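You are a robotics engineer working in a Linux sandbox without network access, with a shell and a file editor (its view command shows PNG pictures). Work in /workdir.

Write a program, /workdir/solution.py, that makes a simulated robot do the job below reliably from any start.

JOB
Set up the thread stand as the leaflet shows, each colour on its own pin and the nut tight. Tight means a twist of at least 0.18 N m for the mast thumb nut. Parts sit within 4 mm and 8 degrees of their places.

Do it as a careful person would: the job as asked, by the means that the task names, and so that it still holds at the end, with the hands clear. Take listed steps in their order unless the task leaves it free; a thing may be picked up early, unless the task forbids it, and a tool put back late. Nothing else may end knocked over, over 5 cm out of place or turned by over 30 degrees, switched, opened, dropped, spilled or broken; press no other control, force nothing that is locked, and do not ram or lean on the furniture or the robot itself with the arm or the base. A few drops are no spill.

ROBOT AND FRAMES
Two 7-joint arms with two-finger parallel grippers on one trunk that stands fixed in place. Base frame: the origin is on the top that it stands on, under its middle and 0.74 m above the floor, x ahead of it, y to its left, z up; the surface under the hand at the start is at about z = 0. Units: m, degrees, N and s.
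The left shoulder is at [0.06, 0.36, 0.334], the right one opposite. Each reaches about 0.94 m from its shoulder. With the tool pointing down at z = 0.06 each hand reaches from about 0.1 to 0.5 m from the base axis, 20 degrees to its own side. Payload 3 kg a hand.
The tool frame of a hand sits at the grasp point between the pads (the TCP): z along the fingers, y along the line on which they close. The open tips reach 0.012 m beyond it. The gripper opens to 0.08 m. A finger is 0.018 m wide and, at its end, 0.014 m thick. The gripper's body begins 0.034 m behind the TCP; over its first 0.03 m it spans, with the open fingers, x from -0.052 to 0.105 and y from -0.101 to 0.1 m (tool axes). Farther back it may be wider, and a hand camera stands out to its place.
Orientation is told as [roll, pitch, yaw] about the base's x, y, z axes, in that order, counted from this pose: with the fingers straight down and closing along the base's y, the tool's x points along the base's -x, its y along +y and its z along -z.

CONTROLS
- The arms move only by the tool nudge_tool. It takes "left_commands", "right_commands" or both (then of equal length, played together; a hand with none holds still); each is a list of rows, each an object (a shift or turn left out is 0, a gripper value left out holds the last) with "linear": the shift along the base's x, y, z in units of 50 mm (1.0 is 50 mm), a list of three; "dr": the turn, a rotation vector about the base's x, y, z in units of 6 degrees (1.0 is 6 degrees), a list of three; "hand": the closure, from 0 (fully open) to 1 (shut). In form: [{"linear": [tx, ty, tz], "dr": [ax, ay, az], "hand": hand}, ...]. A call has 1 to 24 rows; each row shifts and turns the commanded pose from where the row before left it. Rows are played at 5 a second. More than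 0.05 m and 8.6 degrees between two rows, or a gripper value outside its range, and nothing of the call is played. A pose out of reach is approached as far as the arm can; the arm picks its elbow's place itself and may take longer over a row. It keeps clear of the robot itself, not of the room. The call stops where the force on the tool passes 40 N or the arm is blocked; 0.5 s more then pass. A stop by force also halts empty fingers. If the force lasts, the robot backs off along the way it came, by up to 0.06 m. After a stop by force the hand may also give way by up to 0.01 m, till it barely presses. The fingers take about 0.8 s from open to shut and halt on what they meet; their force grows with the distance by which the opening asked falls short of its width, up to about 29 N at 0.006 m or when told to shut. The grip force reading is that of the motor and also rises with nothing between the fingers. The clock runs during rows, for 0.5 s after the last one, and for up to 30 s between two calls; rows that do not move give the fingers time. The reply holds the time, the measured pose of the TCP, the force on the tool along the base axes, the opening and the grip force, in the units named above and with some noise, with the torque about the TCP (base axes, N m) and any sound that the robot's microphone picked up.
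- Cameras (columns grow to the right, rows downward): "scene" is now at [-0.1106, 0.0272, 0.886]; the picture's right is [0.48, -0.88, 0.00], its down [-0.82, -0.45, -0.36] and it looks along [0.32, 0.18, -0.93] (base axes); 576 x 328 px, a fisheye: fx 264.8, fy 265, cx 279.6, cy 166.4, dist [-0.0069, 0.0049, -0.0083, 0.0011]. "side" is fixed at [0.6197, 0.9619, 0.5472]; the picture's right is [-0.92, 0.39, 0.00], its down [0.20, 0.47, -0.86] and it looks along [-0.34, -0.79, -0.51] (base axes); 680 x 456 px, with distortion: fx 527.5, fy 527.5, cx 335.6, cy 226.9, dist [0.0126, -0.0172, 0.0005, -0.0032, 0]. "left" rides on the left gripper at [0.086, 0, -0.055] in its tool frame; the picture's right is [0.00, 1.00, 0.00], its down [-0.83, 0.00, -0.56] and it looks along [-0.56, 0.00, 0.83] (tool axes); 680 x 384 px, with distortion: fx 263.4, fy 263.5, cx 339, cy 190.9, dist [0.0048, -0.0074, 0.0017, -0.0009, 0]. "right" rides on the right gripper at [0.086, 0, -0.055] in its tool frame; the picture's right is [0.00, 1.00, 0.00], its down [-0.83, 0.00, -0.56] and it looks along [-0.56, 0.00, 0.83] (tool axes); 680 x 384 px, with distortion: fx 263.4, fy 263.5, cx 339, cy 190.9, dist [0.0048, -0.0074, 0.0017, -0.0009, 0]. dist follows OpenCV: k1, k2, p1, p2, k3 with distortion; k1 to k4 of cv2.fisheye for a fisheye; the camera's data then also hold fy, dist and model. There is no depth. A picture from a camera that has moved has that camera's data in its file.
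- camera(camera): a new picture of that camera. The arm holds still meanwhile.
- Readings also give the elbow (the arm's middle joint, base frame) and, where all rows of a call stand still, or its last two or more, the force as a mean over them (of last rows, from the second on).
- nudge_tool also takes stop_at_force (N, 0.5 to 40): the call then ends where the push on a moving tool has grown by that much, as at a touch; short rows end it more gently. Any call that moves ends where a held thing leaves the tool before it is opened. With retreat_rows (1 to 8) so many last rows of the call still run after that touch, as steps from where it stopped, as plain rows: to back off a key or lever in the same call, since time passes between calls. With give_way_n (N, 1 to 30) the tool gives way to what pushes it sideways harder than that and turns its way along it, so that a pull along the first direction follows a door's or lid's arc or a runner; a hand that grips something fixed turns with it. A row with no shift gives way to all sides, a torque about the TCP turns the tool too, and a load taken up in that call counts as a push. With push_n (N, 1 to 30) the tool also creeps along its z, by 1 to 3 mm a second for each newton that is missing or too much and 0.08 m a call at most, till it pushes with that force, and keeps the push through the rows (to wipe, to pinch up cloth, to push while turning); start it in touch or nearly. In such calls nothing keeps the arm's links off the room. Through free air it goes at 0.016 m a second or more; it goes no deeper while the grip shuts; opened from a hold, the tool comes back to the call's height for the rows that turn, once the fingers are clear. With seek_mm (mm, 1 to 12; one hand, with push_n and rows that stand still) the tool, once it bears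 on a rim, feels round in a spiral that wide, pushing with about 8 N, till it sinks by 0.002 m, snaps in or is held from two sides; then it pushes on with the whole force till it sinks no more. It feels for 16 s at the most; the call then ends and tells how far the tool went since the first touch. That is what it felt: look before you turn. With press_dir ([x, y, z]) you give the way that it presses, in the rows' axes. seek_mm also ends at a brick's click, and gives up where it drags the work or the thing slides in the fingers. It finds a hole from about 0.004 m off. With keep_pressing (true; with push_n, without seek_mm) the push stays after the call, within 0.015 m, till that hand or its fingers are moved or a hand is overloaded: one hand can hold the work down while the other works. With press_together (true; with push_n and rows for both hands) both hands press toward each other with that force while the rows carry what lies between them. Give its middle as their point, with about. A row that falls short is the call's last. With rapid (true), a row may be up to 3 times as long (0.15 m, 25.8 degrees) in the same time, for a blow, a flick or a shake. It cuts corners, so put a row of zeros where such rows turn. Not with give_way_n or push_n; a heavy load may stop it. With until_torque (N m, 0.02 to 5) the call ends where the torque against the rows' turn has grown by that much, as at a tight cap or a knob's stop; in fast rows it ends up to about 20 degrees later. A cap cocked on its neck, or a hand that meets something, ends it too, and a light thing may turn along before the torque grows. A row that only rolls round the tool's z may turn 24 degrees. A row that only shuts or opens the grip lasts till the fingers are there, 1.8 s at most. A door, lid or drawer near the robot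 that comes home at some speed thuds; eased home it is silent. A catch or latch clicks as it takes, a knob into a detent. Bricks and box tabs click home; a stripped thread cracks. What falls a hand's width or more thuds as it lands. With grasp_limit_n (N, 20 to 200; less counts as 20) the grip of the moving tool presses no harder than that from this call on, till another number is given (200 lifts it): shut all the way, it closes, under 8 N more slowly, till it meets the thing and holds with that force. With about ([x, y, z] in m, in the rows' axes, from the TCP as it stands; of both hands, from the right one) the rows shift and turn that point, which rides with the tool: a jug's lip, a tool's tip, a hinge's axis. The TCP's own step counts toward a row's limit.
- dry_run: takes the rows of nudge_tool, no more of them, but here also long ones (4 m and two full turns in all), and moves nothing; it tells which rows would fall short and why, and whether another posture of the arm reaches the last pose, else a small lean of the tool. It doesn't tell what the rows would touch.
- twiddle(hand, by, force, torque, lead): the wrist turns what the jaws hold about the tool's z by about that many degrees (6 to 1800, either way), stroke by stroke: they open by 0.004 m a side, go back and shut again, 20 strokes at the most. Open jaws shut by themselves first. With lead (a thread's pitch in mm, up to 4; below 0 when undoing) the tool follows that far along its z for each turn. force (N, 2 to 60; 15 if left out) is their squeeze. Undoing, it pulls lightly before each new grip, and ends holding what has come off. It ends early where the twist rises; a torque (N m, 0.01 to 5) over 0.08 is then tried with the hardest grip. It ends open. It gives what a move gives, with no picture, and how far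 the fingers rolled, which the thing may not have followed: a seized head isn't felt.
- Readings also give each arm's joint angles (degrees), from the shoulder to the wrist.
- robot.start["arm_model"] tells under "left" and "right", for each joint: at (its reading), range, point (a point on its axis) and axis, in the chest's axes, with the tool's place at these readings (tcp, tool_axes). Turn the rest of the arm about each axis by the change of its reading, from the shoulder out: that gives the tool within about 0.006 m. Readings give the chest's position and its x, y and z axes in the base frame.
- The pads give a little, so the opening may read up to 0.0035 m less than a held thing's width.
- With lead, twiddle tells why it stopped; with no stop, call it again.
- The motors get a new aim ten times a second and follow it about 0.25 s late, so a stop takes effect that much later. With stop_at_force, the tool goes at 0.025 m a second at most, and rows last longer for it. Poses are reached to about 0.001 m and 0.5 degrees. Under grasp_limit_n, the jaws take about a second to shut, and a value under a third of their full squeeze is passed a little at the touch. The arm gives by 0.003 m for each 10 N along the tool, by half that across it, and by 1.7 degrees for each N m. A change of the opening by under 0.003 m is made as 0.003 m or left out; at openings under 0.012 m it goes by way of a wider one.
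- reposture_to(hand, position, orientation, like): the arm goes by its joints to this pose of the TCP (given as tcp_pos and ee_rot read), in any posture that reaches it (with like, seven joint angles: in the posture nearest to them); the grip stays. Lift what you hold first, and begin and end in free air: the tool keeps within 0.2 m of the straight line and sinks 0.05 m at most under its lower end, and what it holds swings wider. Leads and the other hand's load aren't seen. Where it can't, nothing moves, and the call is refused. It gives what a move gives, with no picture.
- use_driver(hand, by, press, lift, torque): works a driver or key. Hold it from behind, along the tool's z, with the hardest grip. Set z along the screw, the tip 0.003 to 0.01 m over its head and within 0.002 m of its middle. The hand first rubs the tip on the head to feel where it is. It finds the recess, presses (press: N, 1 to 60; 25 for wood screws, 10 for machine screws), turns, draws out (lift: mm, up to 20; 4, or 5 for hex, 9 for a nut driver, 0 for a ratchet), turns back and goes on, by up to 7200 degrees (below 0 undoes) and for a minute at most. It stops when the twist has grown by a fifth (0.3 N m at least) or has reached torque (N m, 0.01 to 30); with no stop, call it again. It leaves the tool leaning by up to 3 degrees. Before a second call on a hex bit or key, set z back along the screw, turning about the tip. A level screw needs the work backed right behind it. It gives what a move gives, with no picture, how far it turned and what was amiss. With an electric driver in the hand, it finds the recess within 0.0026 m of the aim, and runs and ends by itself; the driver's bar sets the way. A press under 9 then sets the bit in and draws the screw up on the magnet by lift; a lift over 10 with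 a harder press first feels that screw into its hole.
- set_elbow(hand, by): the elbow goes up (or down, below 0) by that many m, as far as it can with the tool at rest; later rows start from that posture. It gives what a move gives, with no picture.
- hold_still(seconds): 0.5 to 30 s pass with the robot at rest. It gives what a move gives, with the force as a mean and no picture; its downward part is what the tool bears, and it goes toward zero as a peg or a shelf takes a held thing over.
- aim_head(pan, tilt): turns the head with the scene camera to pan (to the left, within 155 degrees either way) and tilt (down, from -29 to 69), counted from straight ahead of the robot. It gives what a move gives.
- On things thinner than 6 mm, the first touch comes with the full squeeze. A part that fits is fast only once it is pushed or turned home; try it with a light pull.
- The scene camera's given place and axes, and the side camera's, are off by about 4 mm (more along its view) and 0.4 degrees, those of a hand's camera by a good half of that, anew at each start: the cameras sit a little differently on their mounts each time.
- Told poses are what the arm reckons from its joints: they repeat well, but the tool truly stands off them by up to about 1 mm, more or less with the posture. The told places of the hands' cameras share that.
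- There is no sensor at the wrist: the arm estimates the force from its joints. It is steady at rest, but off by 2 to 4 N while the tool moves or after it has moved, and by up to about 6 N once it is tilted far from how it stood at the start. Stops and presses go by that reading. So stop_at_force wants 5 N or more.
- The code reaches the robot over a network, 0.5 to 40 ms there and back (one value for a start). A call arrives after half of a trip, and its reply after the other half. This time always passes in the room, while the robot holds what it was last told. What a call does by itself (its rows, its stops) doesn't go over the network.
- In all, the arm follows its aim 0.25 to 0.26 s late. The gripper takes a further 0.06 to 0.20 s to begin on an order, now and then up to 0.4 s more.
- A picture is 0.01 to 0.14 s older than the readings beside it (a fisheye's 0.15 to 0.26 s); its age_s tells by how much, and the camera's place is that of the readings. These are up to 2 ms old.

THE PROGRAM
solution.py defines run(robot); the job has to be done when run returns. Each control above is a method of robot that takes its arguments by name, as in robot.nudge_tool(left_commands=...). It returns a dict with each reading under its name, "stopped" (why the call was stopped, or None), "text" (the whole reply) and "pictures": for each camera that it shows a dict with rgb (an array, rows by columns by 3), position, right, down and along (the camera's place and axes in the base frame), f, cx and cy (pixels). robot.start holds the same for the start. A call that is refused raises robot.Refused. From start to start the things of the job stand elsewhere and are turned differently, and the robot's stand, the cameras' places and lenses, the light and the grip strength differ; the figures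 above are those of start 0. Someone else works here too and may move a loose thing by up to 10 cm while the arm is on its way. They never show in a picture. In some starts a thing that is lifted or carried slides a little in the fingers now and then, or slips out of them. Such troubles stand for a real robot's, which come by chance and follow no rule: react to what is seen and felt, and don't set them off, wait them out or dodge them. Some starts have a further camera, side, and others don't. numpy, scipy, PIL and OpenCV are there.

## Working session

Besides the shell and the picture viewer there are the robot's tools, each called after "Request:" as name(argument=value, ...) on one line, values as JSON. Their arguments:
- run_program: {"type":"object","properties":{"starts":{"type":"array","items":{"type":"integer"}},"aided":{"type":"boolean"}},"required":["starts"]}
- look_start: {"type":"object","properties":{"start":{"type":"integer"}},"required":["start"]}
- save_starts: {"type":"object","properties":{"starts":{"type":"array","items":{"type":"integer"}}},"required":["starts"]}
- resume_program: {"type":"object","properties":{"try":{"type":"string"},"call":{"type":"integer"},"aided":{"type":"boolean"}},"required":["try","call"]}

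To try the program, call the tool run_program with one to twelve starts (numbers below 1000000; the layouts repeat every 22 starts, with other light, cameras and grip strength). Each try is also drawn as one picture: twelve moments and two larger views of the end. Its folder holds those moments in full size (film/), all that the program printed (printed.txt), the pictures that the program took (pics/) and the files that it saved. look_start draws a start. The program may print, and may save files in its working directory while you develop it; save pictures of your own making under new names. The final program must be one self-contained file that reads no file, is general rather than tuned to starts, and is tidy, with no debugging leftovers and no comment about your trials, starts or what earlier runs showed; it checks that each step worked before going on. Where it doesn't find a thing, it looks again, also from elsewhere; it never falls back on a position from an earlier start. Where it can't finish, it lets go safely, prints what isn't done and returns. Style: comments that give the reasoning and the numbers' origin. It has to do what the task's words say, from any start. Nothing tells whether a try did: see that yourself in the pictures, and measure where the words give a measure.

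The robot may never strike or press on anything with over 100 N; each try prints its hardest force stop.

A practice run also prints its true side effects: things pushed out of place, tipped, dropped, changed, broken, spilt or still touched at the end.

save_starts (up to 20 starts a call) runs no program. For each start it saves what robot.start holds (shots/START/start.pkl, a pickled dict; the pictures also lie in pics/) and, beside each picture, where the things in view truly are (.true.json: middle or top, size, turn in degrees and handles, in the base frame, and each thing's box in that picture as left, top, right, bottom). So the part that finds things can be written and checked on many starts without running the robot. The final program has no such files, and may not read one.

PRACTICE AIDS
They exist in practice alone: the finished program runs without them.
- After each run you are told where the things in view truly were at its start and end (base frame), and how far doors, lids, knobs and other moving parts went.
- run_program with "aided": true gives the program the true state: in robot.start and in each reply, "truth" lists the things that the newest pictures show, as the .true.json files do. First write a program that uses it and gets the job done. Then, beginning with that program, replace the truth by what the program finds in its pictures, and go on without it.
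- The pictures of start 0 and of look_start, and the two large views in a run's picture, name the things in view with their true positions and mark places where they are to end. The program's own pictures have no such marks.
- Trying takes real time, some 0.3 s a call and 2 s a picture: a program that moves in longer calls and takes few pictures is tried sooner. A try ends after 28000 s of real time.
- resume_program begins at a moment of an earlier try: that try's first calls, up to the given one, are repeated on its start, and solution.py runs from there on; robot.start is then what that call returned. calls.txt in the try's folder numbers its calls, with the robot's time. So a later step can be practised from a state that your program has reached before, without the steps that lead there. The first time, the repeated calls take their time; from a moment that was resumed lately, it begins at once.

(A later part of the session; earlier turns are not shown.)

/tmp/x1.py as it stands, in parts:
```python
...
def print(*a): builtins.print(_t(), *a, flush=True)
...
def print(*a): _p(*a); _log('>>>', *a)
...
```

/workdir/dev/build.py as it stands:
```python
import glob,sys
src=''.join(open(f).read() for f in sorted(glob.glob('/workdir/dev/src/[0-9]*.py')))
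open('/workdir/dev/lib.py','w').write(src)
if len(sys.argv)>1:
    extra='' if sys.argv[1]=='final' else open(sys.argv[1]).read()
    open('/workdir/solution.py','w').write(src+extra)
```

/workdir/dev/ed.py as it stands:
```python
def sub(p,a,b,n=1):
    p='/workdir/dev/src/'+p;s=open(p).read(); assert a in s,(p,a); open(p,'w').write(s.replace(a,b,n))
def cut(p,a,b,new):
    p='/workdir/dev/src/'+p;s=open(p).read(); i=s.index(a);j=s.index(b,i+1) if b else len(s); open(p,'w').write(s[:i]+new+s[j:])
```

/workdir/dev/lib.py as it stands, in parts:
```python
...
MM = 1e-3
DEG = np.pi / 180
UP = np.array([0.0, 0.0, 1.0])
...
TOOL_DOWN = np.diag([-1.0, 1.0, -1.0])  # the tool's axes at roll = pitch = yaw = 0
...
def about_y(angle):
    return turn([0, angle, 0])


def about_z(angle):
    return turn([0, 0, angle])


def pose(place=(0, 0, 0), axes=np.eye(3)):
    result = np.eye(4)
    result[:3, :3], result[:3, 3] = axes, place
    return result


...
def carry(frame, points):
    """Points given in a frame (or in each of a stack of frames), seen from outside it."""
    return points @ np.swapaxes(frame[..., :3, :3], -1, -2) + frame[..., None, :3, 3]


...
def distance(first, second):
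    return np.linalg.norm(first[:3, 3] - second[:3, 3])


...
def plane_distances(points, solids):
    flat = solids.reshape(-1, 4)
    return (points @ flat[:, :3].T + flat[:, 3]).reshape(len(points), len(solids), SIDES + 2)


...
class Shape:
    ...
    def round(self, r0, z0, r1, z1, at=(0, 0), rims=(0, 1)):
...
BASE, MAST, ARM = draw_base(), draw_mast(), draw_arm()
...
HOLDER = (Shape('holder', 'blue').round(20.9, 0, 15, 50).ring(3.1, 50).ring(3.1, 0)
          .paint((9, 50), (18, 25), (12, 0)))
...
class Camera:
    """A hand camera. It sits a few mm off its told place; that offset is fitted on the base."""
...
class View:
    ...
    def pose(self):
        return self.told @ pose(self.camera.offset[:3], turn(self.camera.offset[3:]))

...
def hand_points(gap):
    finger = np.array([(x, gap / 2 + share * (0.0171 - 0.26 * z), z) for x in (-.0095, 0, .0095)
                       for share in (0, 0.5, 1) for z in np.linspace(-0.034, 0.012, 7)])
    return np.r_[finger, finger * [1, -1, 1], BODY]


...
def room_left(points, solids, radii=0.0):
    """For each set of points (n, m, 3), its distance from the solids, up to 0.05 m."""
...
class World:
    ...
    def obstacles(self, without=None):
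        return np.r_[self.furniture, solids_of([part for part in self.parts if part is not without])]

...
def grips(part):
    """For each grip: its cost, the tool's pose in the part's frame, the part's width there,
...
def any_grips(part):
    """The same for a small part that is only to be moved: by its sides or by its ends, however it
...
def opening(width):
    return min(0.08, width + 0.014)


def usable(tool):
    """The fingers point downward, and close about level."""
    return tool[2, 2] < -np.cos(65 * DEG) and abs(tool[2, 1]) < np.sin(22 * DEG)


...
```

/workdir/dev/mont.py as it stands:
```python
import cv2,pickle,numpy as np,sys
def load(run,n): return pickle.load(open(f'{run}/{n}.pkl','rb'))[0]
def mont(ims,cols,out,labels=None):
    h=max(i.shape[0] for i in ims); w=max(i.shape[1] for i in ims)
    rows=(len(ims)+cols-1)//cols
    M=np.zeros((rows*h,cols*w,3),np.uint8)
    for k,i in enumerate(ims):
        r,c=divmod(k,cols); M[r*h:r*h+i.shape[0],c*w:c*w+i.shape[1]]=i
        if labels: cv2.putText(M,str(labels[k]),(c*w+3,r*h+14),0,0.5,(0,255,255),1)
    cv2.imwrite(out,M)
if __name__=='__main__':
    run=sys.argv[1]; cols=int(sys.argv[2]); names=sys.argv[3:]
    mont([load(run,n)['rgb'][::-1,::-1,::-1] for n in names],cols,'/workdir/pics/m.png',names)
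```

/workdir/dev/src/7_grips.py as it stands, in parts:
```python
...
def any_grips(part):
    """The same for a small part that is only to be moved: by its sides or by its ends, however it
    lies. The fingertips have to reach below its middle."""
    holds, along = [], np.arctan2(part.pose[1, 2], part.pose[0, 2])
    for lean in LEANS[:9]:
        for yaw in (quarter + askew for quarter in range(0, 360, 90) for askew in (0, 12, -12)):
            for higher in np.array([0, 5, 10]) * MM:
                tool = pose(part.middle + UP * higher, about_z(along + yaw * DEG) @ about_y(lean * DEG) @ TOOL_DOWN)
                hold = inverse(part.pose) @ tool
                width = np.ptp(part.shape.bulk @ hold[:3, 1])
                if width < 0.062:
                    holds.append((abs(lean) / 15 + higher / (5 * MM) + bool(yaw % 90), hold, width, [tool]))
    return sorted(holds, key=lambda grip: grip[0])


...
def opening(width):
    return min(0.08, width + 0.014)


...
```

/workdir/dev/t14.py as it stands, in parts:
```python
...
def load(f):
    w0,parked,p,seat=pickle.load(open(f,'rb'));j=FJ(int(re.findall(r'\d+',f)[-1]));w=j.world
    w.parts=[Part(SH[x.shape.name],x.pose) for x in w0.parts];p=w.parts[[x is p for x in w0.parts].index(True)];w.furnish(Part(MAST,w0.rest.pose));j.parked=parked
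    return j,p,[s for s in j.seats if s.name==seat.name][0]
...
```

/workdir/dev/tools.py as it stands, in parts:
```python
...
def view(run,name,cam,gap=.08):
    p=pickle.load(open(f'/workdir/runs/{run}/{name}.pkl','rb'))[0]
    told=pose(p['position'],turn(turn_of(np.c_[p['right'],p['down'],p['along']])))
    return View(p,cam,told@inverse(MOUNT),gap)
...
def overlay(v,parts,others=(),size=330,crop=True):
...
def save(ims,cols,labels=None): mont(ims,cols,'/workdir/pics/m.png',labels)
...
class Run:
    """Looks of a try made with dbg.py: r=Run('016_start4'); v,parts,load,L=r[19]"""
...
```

```bash
cd /workdir/dev; export OMP_NUM_THREADS=1; python3 - <<'EOF'
from t14 import *
j,p,seat=load('/tmp/noway3nut.pkl');w=j.world;print(p.pose[:3,2]*100,(p.middle-w.rest.pose[:3,3])*1e3)
res=[]
for cost,hold,width,tools in any_grips(p)+[(c,h,wd,[t]) for c,h,wd,ts in grips(p) for t in ts if usable(t)]:
    pts=carry(tools[0],hand_points(opening(width)));lift=max(0,.002-min(room_left(pts[None],w.floors)[0],pts[:,2].min()))
    g=plane_distances(pts+UP*lift,w.obstacles()).max(2);i,k=np.unravel_index(g.argmin(),g.shape)
    res.append((round(g.min()*1e3,1),round(lift*1e3,1),k,hand_points(opening(width))[i]*1e3,round(width*1e3),tools[0][2,3]*1e3,tools[0][:3,2]*100,tools[0][:3,0]*100))
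res.sort(key=lambda a:-a[0])
for a in res[:12]: print(a)
v=view('006_start25','R1',Camera());v2=view('006_start25','R2',Camera());v0=view('006_start25','R0',Camera())
save([overlay(x,[p],crop=False) for x in (v,v2,v0)]+[overlay(v0,[p],size=384)],2)
EOF
```

```text
[ -7.6 -99.7   0.7] [-165.3  -97.1    4.8]
(np.float64(-4.8), 0.0, np.int64(2), array([  9.5, -34.5,  12. ]), 27, np.float64(22.81999207458653), array([  4.6, -33.9, -94. ]), array([ 12.5, -93.1,  34.2]))
(np.float64(-4.8), 0.0, np.int64(2), array([-9.5, 34.5, 12. ]), 27, np.float64(22.81999207458653), array([  4.6, -33.9, -94. ]), array([-12.5,  93.1, -34.2]))
(np.float64(-4.9), np.float64(3.7), np.int64(2), array([ 32., -35., -50.]), 27, np.float64(12.819992074586528), array([  4.6, -33.9, -94. ]), array([ 12.5, -93.1,  34.2]))
(np.float64(-4.9), np.float64(3.7), np.int64(2), array([-32.,  35., -50.]), 27, np.float64(12.819992074586528), array([  4.6, -33.9, -94. ]), array([-12.5,  93.1, -34.2]))
(np.float64(-4.9), 0.0, np.int64(2), array([ 32., -35., -50.]), 27, np.float64(17.819992074586526), array([  4.6, -33.9, -94. ]), array([ 12.5, -93.1,  34.2]))
(np.float64(-4.9), 0.0, np.int64(2), array([-32.,  35., -50.]), 27, np.float64(17.819992074586526), array([  4.6, -33.9, -94. ]), array([-12.5,  93.1, -34.2]))
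(np.float64(-6.1), np.float64(26.7), np.int64(3), array([  9.5, -29. ,  12. ]), 16, np.float64(12.819992074586528), array([ 70.5,  -5.4, -70.7]), array([-70.5,   5.4, -70.7]))
(np.float64(-6.1), np.float64(4.4), np.int64(2), array([  9.5, -34.5,  12. ]), 27, np.float64(12.819992074586528), array([  7.1, -52.5, -84.8]), array([ 11.3, -84. ,  53. ]))
(np.float64(-6.1), np.float64(8.4), np.int64(2), array([-9.5, 34.5, 12. ]), 27, np.float64(12.819992074586528), array([  7.1, -52.5, -84.8]), array([-11.3,  84. , -53. ]))
(np.float64(-6.1), np.float64(21.7), np.int64(3), array([  9.5, -29. ,  12. ]), 16, np.float64(17.819992074586526), array([ 70.5,  -5.4, -70.7]), array([-70.5,   5.4, -70.7]))
(np.float64(-6.1), 0.0, np.int64(2), array([  9.5, -34.5,  12. ]), 27, np.float64(17.819992074586526), array([  7.1, -52.5, -84.8]), array([ 11.3, -84. ,  53. ]))
(np.float64(-6.1), np.float64(3.4), np.int64(2), array([-9.5, 34.5, 12. ]), 27, np.float64(17.819992074586526), array([  7.1, -52.5, -84.8]), array([-11.3,  84. , -53. ]))
```

View /workdir/pics/m.png

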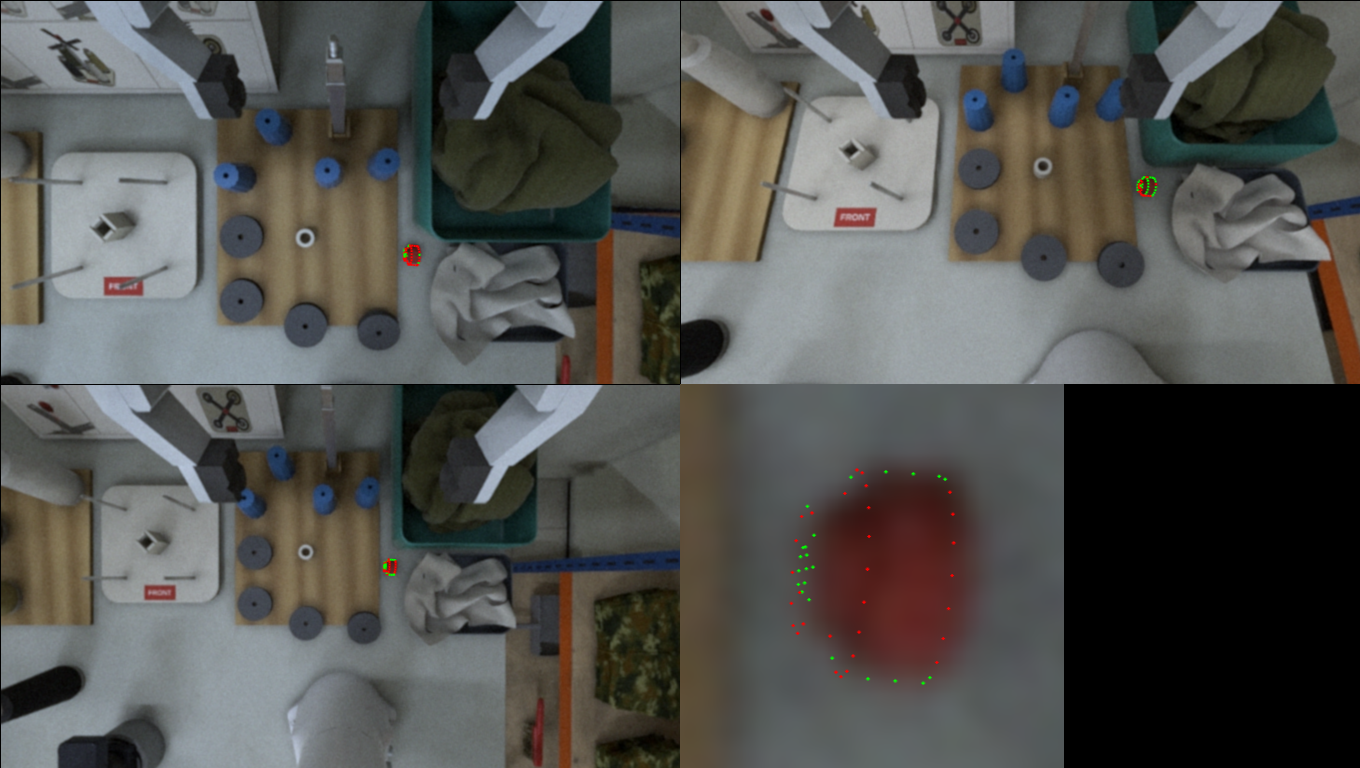

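```bash
cd /workdir/dev; python3 - <<'EOF'
from ed import *
sub('7_grips.py','''            for higher in np.array([0, 5, 10]) * MM:
                tool = pose(part.middle + UP * higher, about_z(along + yaw * DEG) @ about_y(lean * DEG) @ TOOL_DOWN)
''','''            for back in np.array([0, 5, 9]) * MM:
                axes = about_z(along + yaw * DEG) @ about_y(lean * DEG) @ TOOL_DOWN
                tool = pose(part.middle - back * axes[:, 2], axes)
''')
sub('7_grips.py','higher / (5 * MM)','back / (5 * MM)')
sub('7_grips.py','width + 0.014','width + 0.011')
EOF
python3 build.py;export OMP_NUM_THREADS=1; python3 t14.py 3nut; (nohup python3 fake.py 3 7 14 16 8 18 21 6 2 > /tmp/fa.txt 2>&1 &); python3 build.py dbg.py
```

```text
3nut nut [ 318.3 -434.2   12.8] tilt 89.6 yaw -93.2 rel [-164.7  -89.2]
```

Request:
run_program(starts=[4,5], aided=true)

```text
start 4: the program ran to its end; ended at 1044 s after 645 calls; force stops 0; side effects: none; picture: runs/018_start4/film.png
truly, at the start (base frame, m): thread stand base middle [0.417, 0.143, 0.045], turned -91.0 degrees; cone pad middle [0.22, -0.001, 0.013], turned 4.0 degrees; cone holder middle [0.42, -0.01, 0.033], turned -90.0 degrees; overlock cone middle [0.345, 0.338, 0.067], turned -91.0 degrees; cone pad middle [0.343, -0.095, 0.013], turned -79.0 degrees; cone holder middle [0.415, -0.09, 0.033], turned -90.0 degrees; overlock cone middle [0.271, 0.444, 0.067], turned 114.0 degrees; cone pad middle [0.148, -0.191, 0.005], turned -31.0 degrees; cone holder middle [0.45, -0.193, 0.033], turned 158.0 degrees; overlock cone middle [0.251, 0.34, 0.067], turned -91.0 degrees; cone pad middle [0.34, -0.012, 0.013], turned -90.0 degrees; cone holder middle [0.485, -0.06, 0.033], turned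 -90.0 degrees; overlock cone middle [0.38, 0.428, 0.067], turned -27.0 degrees; square mast middle [0.483, -0.145, 0.118], turned -90.0 degrees; thread guide arm middle [0.312, 0.527, 0.018], turned -1.0 degrees; thread guide arm middle [0.313, 0.577, 0.018], turned -1.0 degrees
truly, at the end (base frame, m): thread stand base middle [0.417, 0.143, 0.045], turned -91.0 degrees; cone pad middle [0.359, 0.202, 0.019], turned -5.0 degrees; cone holder middle [0.476, 0.2, 0.049], turned -61.0 degrees; overlock cone middle [0.345, 0.338, 0.067], turned -91.0 degrees; cone pad middle [0.357, 0.086, 0.019], turned -67.0 degrees; cone holder middle [0.357, 0.085, 0.049], turned -21.0 degrees; overlock cone middle [0.271, 0.444, 0.067], turned 114.0 degrees; cone pad middle [0.474, 0.084, 0.019], turned 14.0 degrees; cone holder middle [0.45, -0.193, 0.033], turned 158.0 degrees; overlock cone middle [0.251, 0.34, 0.067], turned -91.0 degrees; cone pad middle [0.475, 0.2, 0.019], turned -90.0 degrees; cone holder middle [0.359, 0.202, 0.049], turned -71.0 degrees; overlock cone middle [0.38, 0.428, 0.067], turned -27.0 degrees; square mast middle [0.483, -0.145, 0.118], turned -90.0 degrees; thread guide arm middle [0.312, 0.527, 0.018], turned -1.0 degrees; thread guide arm middle [0.313, 0.577, 0.018], turned -1.0 degrees
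[  66.3   22 c52 p16] survey 18 parts
[ 135.1   31 c76 p21] The pad for black is on.
[ 182.4   38 c98 p26] The pad for white is on.
[ 227.8   43 c120 p31] The pad for green is on.
[ 292.4   47 c155 p37] The pad for khaki is on.
[ 304.4   50 c161 p39] A spacer has been moved by 3 mm.
[ 338.7   51 c179 p42] The holder for black is on.
[ 383.9   53 c202 p47] The holder for white is on.
[ 424.6   54 c224 p52] The holder for green is on.
[ 440.8   56 c234 p54] Once more: a holder is not where it was.
[ 473.2   58 c254 p59] Once more: a holder is not where it was.
[ 505.9   60 c275 p64] Once more: a holder is not where it was.
[ 537.2   62 c294 p69] Once more: a holder is not where it was.
[ 569.7   64 c314 p74] Once more: a holder is not where it was.
[ 601.7   66 c334 p79] Once more: a holder is not where it was.
[ 635.6   68 c356 p84] Once more: a holder is not where it was.
[ 670.7   70 c377 p89] Once more: a holder is not where it was.
[ 703.4   72 c397 p94] Once more: a holder is not where it was.
[ 738.2   74 c419 p99] Once more: a holder is not where it was.
[ 771.3   75 c440 p104] Once more: a holder is not where it was.
[ 804.5   77 c461 p109] Once more: a holder is not where it was.
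[ 836.0   79 c481 p114] Once more: a holder is not where it was.
[ 869.9   81 c502 p119] Once more: a holder is not where it was.
[ 902.1   83 c523 p124] Once more: a holder is not where it was.
[ 938.5   85 c545 p129] Once more: a holder is not where it was.
[ 970.9   87 c566 p134] Once more: a holder is not where it was.
[1003.9   88 c587 p139] Once more: a holder is not where it was.
[1038.4   90 c609 p144] Once more: a holder is not where it was.
[1038.4   90 c609 p144] Stopping: the tries are used up.
[1043.7   90 c612 p144] END

start 5: the program ran to its end; ended at 759 s after 425 calls; force stops 0; side effects: none; picture: runs/018_start5/film.png
truly, at the start (base frame, m): thread stand base middle [0.355, 0.05, 0.045], turned -90.0 degrees; cone pad middle [0.253, -0.112, 0.013], turned -90.0 degrees; cone holder middle [0.42, -0.11, 0.033], turned -90.0 degrees; overlock cone middle [0.357, 0.222, 0.067], turned -90.0 degrees; cone pad middle [0.253, -0.2, 0.013], turned -90.0 degrees; cone holder middle [0.411, -0.21, 0.033], turned 127.0 degrees; overlock cone middle [0.237, 0.321, 0.067], turned 175.0 degrees; cone pad middle [0.14, -0.221, 0.005], turned -167.0 degrees; cone holder middle [0.461, -0.291, 0.033], turned 86.0 degrees; overlock cone middle [0.273, 0.236, 0.067], turned 163.0 degrees; cone pad middle [0.34, -0.112, 0.013], turned -90.0 degrees; cone holder middle [0.485, -0.16, 0.033], turned -90.0 degrees; overlock cone middle [0.357, 0.318, 0.067], turned -90.0 degrees; square mast middle [0.483, -0.245, 0.118], turned -90.0 degrees; thread guide arm middle [0.32, 0.41, 0.018], turned 0.0 degrees; thread guide arm middle [0.32, 0.46, 0.018], turned 0.0 degrees
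truly, at the end (base frame, m): thread stand base middle [0.355, 0.05, 0.045], turned -90.0 degrees; cone pad middle [0.297, -0.008, 0.019], turned -80.0 degrees; cone holder middle [0.297, 0.109, 0.049], turned -60.0 degrees; overlock cone middle [0.357, 0.222, 0.067], turned -90.0 degrees; cone pad middle [0.413, 0.109, 0.019], turned -30.0 degrees; cone holder middle [0.413, 0.108, 0.049], turned 117.0 degrees; overlock cone middle [0.237, 0.321, 0.067], turned 175.0 degrees; cone pad middle [0.413, -0.008, 0.019], turned -85.0 degrees; cone holder middle [0.413, -0.007, 0.049], turned 138.0 degrees; overlock cone middle [0.273, 0.236, 0.067], turned 163.0 degrees; cone pad middle [0.297, 0.108, 0.019], turned -30.0 degrees; cone holder middle [0.297, -0.009, 0.049], turned -99.0 degrees; overlock cone middle [0.357, 0.318, 0.067], turned -90.0 degrees; square mast middle [0.395, -0.101, 0.015], turned 75.0 degrees; thread guide arm middle [0.32, 0.41, 0.018], turned 0.0 degrees; thread guide arm middle [0.32, 0.46, 0.018], turned 0.0 degrees
[  66.2   33 c49 p16] survey 18 parts
[ 135.9   44 c70 p21] The pad for black is on.
[ 195.7   51 c99 p26] The pad for white is on.
[ 243.3   57 c123 p31] The pad for green is on.
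[ 292.7   61 c148 p36] The pad for khaki is on.
[ 345.5   63 c177 p41] The holder for black is on.
[ 402.2   64 c208 p46] The holder for white is on.
[ 450.4   67 c236 p52] The holder for green is on.
[ 502.6   68 c265 p57] The holder for khaki is on.
[ 535.3   69 c284 p60] Once more: the mast met something over its seat.
[ 548.6   69 c292 p61] Once more: the mast met something over its seat.
[ 562.0   69 c300 p62] Once more: the mast met something over its seat.
[ 598.8   70 c320 p64] Once more: a mast is not where it was.
[ 609.2   70 c327 p65] A picture is left out: the right arm finds no way there
[ 647.3   81 c342 p68] Once more: the jaws did not get hold of a mast.
[ 657.5   84 c346 p69] A mast has been moved by 226 mm.
[ 657.5   84 c346 p69] Once more: things have changed round a mast.
[ 662.9   85 c350 p70] Once more: things have changed round a mast.
[ 666.1   86 c353 p71] Once more: a mast is not where it was.
[ 720.1  108 c376 p75] Once more: things have changed round a mast.
[ 729.2  111 c380 p77] Once more: things have changed round a mast.
[ 734.8  114 c383 p78] Once more: things have changed round a mast.
[ 749.9  117 c390 p80] Once more: the jaws did not get hold of a mast.
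[ 749.9  117 c390 p80] Stopping: the tries are used up.
[ 759.2  117 c395 p80] END
```

```bash
cd /workdir; cat /tmp/fa.txt | uniq -c | cut -c1-260; awk '/c265 p57/,/c320 p64/' runs/018_start5/log.txt | grep -v "repos" | cut -c1-225 | head -50; grep -E "LOAD|THREAD" runs/018_start4/log.txt | cut -c22-170 | head -12; cd dev; python3 - <<'EOF'
from tools import *
ims=[]
r=Run('018_start4')
for n in (53,54):
    v,parts,load,l=r[n];p=min([p for p in parts if p.shape is HOLDER],key=lambda p:distance(p.pose,v.tool));ims.append(overlay(v,[p],parts,crop=False))
r=Run('018_start5')
for n in (59,60):
    v,parts,load,l=r[n];p=[p for p in parts if p.shape is MAST][0];ims.append(overlay(v,[p],parts,crop=False))
save(ims,2)
EOF
```

```text
      2    A picture is left out: the right arm finds no way there
      1    NOWAY nut [ 318.3 -434.2   12.8] tilt 89.6 yaw -93.2 rel mast [-164.7  -89.2]
      1 3  padL3.1 padL2.8 padL3.4 padL5.1 holL1.7 holL2.0 holL3.0/20 holR4.5/10 masR3.5 conR3.9 conR3.9 conR3.9 conR5.6 guiR2.9 spaL2.6 guiL7.3/20 nutR3.2 | swings 131 calls 402 71s
      2    A picture is left out: the right arm finds no way there
      1    !! unreachable right [ 473.5 -509.   161.5] [-108.6    2.5   86.5  146.2   11.5   37.2 -121.6]
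      1 7  padL3.1 padL2.9 padL4.5 padR10.0/45 holR2.3 holR3.2/10 holR2.9/10 holR4.4/10 masR3.7 conR3.9 conR3.9 conR4.5 conR5.4 guiR3.0 spaR2.9 guiR4.9 nut*R5.8/20 nutL2.7 | swings 135 calls 420 77s
      2    A picture is left out: the right arm finds no way there
      1    !! unreachable right [ 307.8 -507.1   79.4] [-153.     6.6  117.6  171.8    7.6   17.3   46.8]
      1    !! unreachable right [ 307.8 -507.1  106.8] [-164.    16.9  122.9  172.1  -16.    24.9   63.2]
      1    !! unreachable right [ 307.8 -507.1  134.1] [-164.    27.3  122.8  171.6  -27.8   34.4   72. ]
      1    !! unreachable right [ 307.8 -507.1  161.5] [-164.    37.3  121.9  170.4  -34.5   44.3   77.9]
      1    !! unreachable right [ 307.8 -507.1  161.5] [-164.    39.   119.1  169.9  -37.4   45.6   80.1]
      1    !! unreachable right [ 307.8 -507.1  161.5] [-164.    40.   117.7  169.7  -38.9   46.3   81.2]
      1   FAIL the tries are used up
      1 14  padL3.1 padL2.8 padL5.4/20 padR9.6/45 holR2.0 holR3.6/10 holR3.1 holR3.6/10 masR3.8 conR4.1 conR4.1 conL4.2 conL5.8/20 guiR3.4 spaR2.4 guiR5.0 nut*R9.1/10 nut*R8.2/20 nut*R8.6/32 nut*R8.4/32 nut*R8.3/20 nut*R8.3/20 nut*R8.5/20 nut*R8.8/32 nut*R8.3/
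      1    A picture is left out: the right arm finds no way there
      1    !! unreachable right [ 298.  -209.4  119.6] [ 32.3 -13.8   0.9 171.   -5.   32.4 -12.4]
      1    !! unreachable right [ 298.  -209.4  117.6] [ 32.2 -13.3   0.9 171.   -5.1  31.9 -12.4]
      3    !! unreachable right [ 298.  -209.4  115.6] [ 32.2 -12.8   1.  171.   -5.2  31.5 -12.3]
      1    !! unreachable right [ 298.  -209.4  111.6] [ 32.1 -11.8   1.  171.   -5.3  30.5 -12.1]
      3    !! unreachable right [ 298.  -209.4  111.6] [ 31.2 -11.8   2.  171.   -4.9  30.4 -12.4]
      1   FAIL the tries are used up
      1 16  padL3.1 padL2.9 padL4.6 padR8.2/32 holL2.5 holR3.7/10 holR2.3 holR5.7/10 masR3.9 conR3.9 conR4.2 conL4.2 conL4.6 guiR3.5 spaL4.9/10 guiR5.4 nut*R7.0/20 nut*R8.7/20 nut*R8.8/20 nut*R8.5/32 nut*R8.4/20 nut*R8.5/32 nut*R8.5/32 nut*R8.5/32 nut*R8.6/32 
      2    A picture is left out: the right arm finds no way there
      1 8  padL3.1 padL3.0 padL4.5 padR8.5/45 holR2.2 holL2.4 holR3.3/10 holR4.8/10 masR3.9 conR3.9 conR4.2 conL4.2 conL4.7 guiR3.5 spaR4.1/10 guiR5.1 nut*R7.3/45 nutL5.9 | swings 152 calls 437 83s
      2    A picture is left out: the right arm finds no way there
      1 18  padL3.3 padL2.8 padL5.5/10 padL11.5/32 holL1.9 holL2.5/10 holL4.3/20 holR8.1/10 masR4.0 conR4.0 conR4.2 conR5.7/20 conL9.1/45 guiR4.4/10 spaL3.2 guiR8.5/10 nutL4.1 | swings 160 calls 430 69s
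      1    A picture is left out: the right arm finds no way there
      3    !! unreachable right [ 266.3 -106.4  240. ] [ 30.3 -41.2  20.9 172.2  44.5  40.5 -76.1]
      1 21  padL3.1 padL2.8 padL2.8 padL5.9/10 holL2.4/10 holL1.7 holL7.2/45 holR9.1/10 masR3.5 conR3.9 conR3.9 conR3.9 conR7.5/20 guiR2.9 spaR2.2 guiL7.6/20 nutL3.9 | swings 124 calls 393 64s
      1    A picture is left out: the right arm finds no way there
      3    Once more: the right arm finds no way there.
      6    Elsewhere: the right arm finds no way there.
      1 6  padR3.3 padL3.1 padL2.8 padL4.2/10 holL1.8 holL2.4/10 holL2.9/20 holL4.5/20 masR3.8 conR3.9 conR3.9 conR3.9 conR8.1/20 guiL5.6/20 spaL2.3 guiL7.3/20 nut*R5.6/84 nut*R9.2/60 nutR2.7 | swings 121 calls 414 74s
      1    A picture is left out: the right arm finds no way there
      1 2  padL3.1 padL2.8 padL2.9 padL4.5 holL2.4/10 holL1.7 holR2.7 holR6.8/10 masR3.5 conR3.9 conR3.9 conL4.2 conR5.7/20 guiR2.9 spaL5.0/20 guiL7.3/20 nut*L4.0/10 nutR3.7 | swings 149 calls 433 70s
[ 502.6   68 c265 p57]   look 57
[ 502.6   68 c265 p57] TRACK [57] base [356.4  50.6   1.4] tilt 0.2 yaw 0.0 s0.87 ERR [1.4 0.6 1.4] tt 0 ty -90.0 | 
[ 502.6   68 c265 p57] SITS True [57] holder [414.4  -6.7  26.9] tilt 1.0 yaw 0.0 s0.81 off [-0.1  0.8  1.8] ERR [1.1 0.6 2.9] tt 0 ty 138.0
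[ 502.6   68 c265 p57] >>> The holder for khaki is on.
[ 502.6   69 c265 p57] PLAN right mast [ 486.1 -244.5    9.2] tilt 0.1 yaw -1.1 s0.60 -> mast cost 3.5
[ 504.5   69 c266 p57]   nudge r 1.9s [412.6  -7.8 115.3] [  2.3   9.6 -28.7] F[-0.6 -1.4  1.5] gap 20.7  
[ 505.9   69 c267 p57]   nudge r 1.4s [412.6  -7.8 161. ] [  2.3   9.6 -28.7] F[-1.4 -2.1  0. ] gap 20.7  
[ 508.6   69 c270 p58]   look 58
[ 510.0   69 c271 p58]   nudge r 1.4s [ 486.3 -244.9  252.3] [ 0.2  0.1 -1.6] F[0.8 0.2 0.9] gap 20.7 stop_at_force=7 
[ 510.0   69 c272 p59]   look 59
[ 513.1   69 c273 p59]   nudge r 3.1s [ 485.5 -244.3  199.3] [-0.4  0.  -6.2] F[-0.7 -0.2  0.9] gap 20.7 stop_at_force=7 
[ 514.7   69 c274 p59]   nudge r 1.6s [ 485.5 -244.5  199.2] [-0.3  0.  -5.9] F[-0.5 -0.5  1.1] gap 10.4  
[ 518.1   69 c275 p59]   nudge r 3.4s [ 485.8 -244.9  261.7] [-0.3  0.  -6.5] F[-0.7 -1.1 -1. ] gap 4.5 stop_at_force=20 
[ 518.1   69 c275 p59] TOOK mast [ 486.  -245.6   70.7] tilt 0.2 yaw -6.6 s0.78 gap 4.5 lean 0
[ 519.9   69 c276 p59]   nudge r 1.8s [ 485.9 -244.5  351.7] [-0.3  0.  -6.5] F[-0.8 -1.4 -1. ] gap 4.5  
[ 526.3   69 c279 p59]   nudge r 2.9s [335.6  71.3 338.7] [-0.1  0.1 45.1] F[-1.1 -1.9 -2. ] gap 4.5 stop_at_force=7 
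[ 526.3   69 c280 p60]   look 60
[ 526.3   69 c280 p60] LOAD 60 0.81 hold [-12.5  -0.1 196.6] [-0.2  4.3  0.1] moved [2.6 0.6 6. ] ERR [ 0.5  0.6 28.9] tt 0 ty -44.0
[ 526.3   69 c280 p60] TRACK [60] base [355.3  50.4   1. ] tilt 0.1 yaw 0.1 s0.85 ERR [0.3 0.4 1. ] tt 0 ty -90.0 | 
[ 528.5   69 c281 p60]   nudge r 2.2s [357.2  48.5 340. ] [ 0.   0.  45.1] F[-0.5  1.1 -0.7] gap 4.5 stop_at_force=7 
[ 529.9   69 c282 p60]   nudge r 1.4s [346.6  40.8 340.2] [-0.2 -4.2 45.5] F[ 0.  -1.  -2.6] gap 4.5 stop_at_force=7 
[ 533.6   69 c283 p60]   nudge r 3.7s [346.4  41.1 271.7] [ 0.  -4.7 45.4] F[-1.8 -0.9  0.4] gap 4.5 stop_at_force=7 stopped in row 3 (right hand): the force on the tool changed by as much as was asked; the 
[ 535.3   69 c284 p60]   hold_ r 1.7s [346.4  41.1 271.7] [ 0.  -4.7 45.4] F[-1.8 -1.   0. ] gap 4.5 seconds=1.2 
[ 535.3   69 c284 p60] >>> Once more: the mast met something over its seat.
[ 536.9   69 c285 p60]   nudge r 1.6s [346.3  40.8 346.6] [ 0.  -4.6 45.4] F[-1.9 -1.3 -1.4] gap 4.5  
[ 539.8   69 c287 p60]   nudge r 2.2s [324.8  61.9 344.8] [-0.2 -4.2 45.5] F[-1.1 -1.4 -0.9] gap 4.5 stop_at_force=7 
[ 539.8   69 c288 p61]   look 61
[ 539.8   69 c288 p61] LOAD 61 0.78 hold [-16.   -0.4 198.3] [ 0.2  5.5 -0.2] moved [ 3.4 -0.4  7.9] ERR [ 0.7  0.8 26.6] tt 4 ty -43.0
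[ 539.8   69 c288 p61] TRACK [61] base [355.3  50.7   1.2] tilt 0.1 yaw 0.1 s0.86 ERR [0.3 0.7 1.2] tt 0 ty -90.0 | 
[ 541.9   69 c289 p61]   nudge r 2.1s [346.1  41.4 344.1] [-0.2 -4.2 45.4] F[-2.2 -1.4 -0.9] gap 4.5 stop_at_force=7 
[ 543.1   69 c290 p61]   nudge r 1.2s [345.   38.5 344.8] [ 0.4 -5.6 44.9] F[-1.3 -1.1 -2.6] gap 4.5 stop_at_force=7 
[ 546.9   69 c291 p61]   nudge r 3.8s [344.2  39.2 271. ] [-0.1 -5.8 44.9] F[-1.2 -0.8  0.6] gap 4.5 stop_at_force=7 stopped in row 3 (right hand): the force on the tool changed by as much as was asked; the 
[ 548.6   69 c292 p61]   hold_ r 1.7s [343.9  38.4 271.1] [-0.1 -5.8 45. ] F[-1.4 -0.9 -0.8] gap 4.5 seconds=1.2 
[ 548.6   69 c292 p61] >>> Once more: the mast met something over its seat.
[ 550.2   69 c293 p61]   nudge r 1.6s [343.8  38.4 346. ] [-0.1 -5.7 45. ] F[-3.  -1.3  0.2] gap 4.5  
[ 553.0   69 c295 p61]   nudge r 2.1s [323.3  59.8 346.5] [ 0.4 -5.5 44.9] F[-2.  -0.9 -1.1] gap 4.5 stop_at_force=7 
[ 553.0   69 c296 p62]   look 62
[ 553.0   69 c296 p62] LOAD 62 0.81 hold [-17.1  -0.6 199.2] [ 0.3  6.  -0.2] moved [ 4.1 -0.4  8.9] ERR [ 1.1  1.  25.6] tt 5 ty -44.0
[ 553.0   69 c296 p62] TRACK [62] base [355.3  50.6   1.1] tilt 0.3 yaw 0.2 s0.81 ERR [0.3 0.6 1.1] tt 0 ty -90.0 | 
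[ 555.2   69 c297 p62]   nudge r 2.2s [343.2  38.3 346. ] [-0.1 -5.7 45. ] F[ 0.3 -0.7 -1.1] gap 4.5 stop_at_force=7 
[ 556.3   69 c298 p62]   nudge r 1.1s [344.2  38.  345.6] [ 0.1 -6.1 45. ] F[-1.  -1.  -1.5] gap 4.5 stop_at_force=7 
[ 560.3   69 c299 p62]   nudge r 4.0s [344.1  36.3 270.8] [ 0.2 -6.3 45.3] F[-0.9 -1.5  0.5] gap 4.5 stop_at_force=7 stopped in row 3 (right hand): the force on the tool changed by as much as was asked; the 
[ 562.0   69 c300 p62]   hold_ r 1.7s [344.1  36.3 270.8] [ 0.2 -6.3 45.3] F[-0.9 -1.5  0.1] gap 4.5 seconds=1.2 
[ 562.0   69 c300 p62] >>> Once more: the mast met something over its seat.
[ 563.6   69 c301 p62]   nudge r 1.6s [343.3  35.6 345.9] [ 0.2 -6.3 45.3] F[-0.7 -1.2 -0.4] gap 4.5  
[ 569.9   69 c305 p63]   look 63
[ 575.5   69 c306 p63]   nudge r 5.6s [ 314.6 -155.   233.8] [   0.1   -5.9 -150. ] F[-1.3  0.   0.6] gap 4.5 stop_at_force=7 stopped in row 5 (right hand): the force on the tool changed by as much as was asked; the 
[ 577.1   69 c307 p63]   hold_ r 1.6s [ 314.6 -155.   233.8] [   0.1   -5.9 -150. ] F[-1.3  0.   0.1] gap 4.5 seconds=1.2 
[ 578.4   69 c308 p63]   nudge r 1.3s [ 314.6 -154.9  233.7] [   0.1   -5.9 -150. ] F[-1.1  0.9  0. ] gap 4.8 stop_at_force=7 stopped in row 4 (right hand): the force on the tool changed by as much as was asked; the 
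[ 580.1   69 c309 p63]   hold_ r 1.7s [ 314.7 -154.9  233.7] [   0.1   -6.  -150. ] F[-1.1  0.9 -0.1] gap 4.5 seconds=1.2 
 LOAD 19 0.93 hold [ 0.1 -0.8 13.4] [-0.   0.2 -0.1] moved [-0.5  0.8 -0.6] ERR [-0.4  0.8  0.1] tt 0 ty -7.0
 LOAD 20 0.94 hold [ 0.2 -0.8 13.7] [-0.1  0.2 -0.3] moved [-0.4  0.8 -0.4] ERR [0.1 1.5 0.1] tt 0 ty -6.0
 THREAD True height 33.6 entry 76
 LOAD 24 0.92 hold [ 1.7 -0.8 14.8] [-0.3  0.3 -0.8] moved [1.9 0.9 0.1] ERR [-0.5  1.5 -0.5] tt 0 ty -65.0
 LOAD 25 0.87 hold [ 1.7 -0.7 14.8] [-0.3  0.3 -1.2] moved [1.9 0.8 0.1] ERR [0.3 1.8 0.4] tt 0 ty -65.0
 THREAD True height 31.7 entry 76
] LOAD 29 0.99 hold [-0.7 -1.  14.1] [-0.1  0.  -0.1] moved [-0.4  1.   0.4] ERR [-0.5  1.9 -0.5] tt 1 ty -91.0
] LOAD 30 0.97 hold [-0.9 -0.9 13.9] [-0.1  0.  -0.2] moved [-0.6  0.9  0.2] ERR [-0.1  2.5  0.1] tt 0 ty -91.0
] THREAD True height 32.5 entry 76
] LOAD 34 0.79 hold [ 0.1  0.  16.1] [-0.3  0.1 -0.7] moved [ 0.6  0.  -0.1] ERR [ 0.5 -0.6  1. ] tt 0 ty 17.0
] LOAD 35 0.80 hold [ 0.2  0.2 16.2] [-0.2  0.1 -1.3] moved [ 0.7 -0.2 -0. ] ERR [ 0.  -0.2  0.9] tt 0 ty 17.0
] LOAD 36 0.83 hold [ 0.1  0.3 16.1] [-0.2  0.2 -1.6] moved [ 0.6 -0.3 -0.1] ERR [ 0.7 -0.3  0.2] tt 0 ty 16.0
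```

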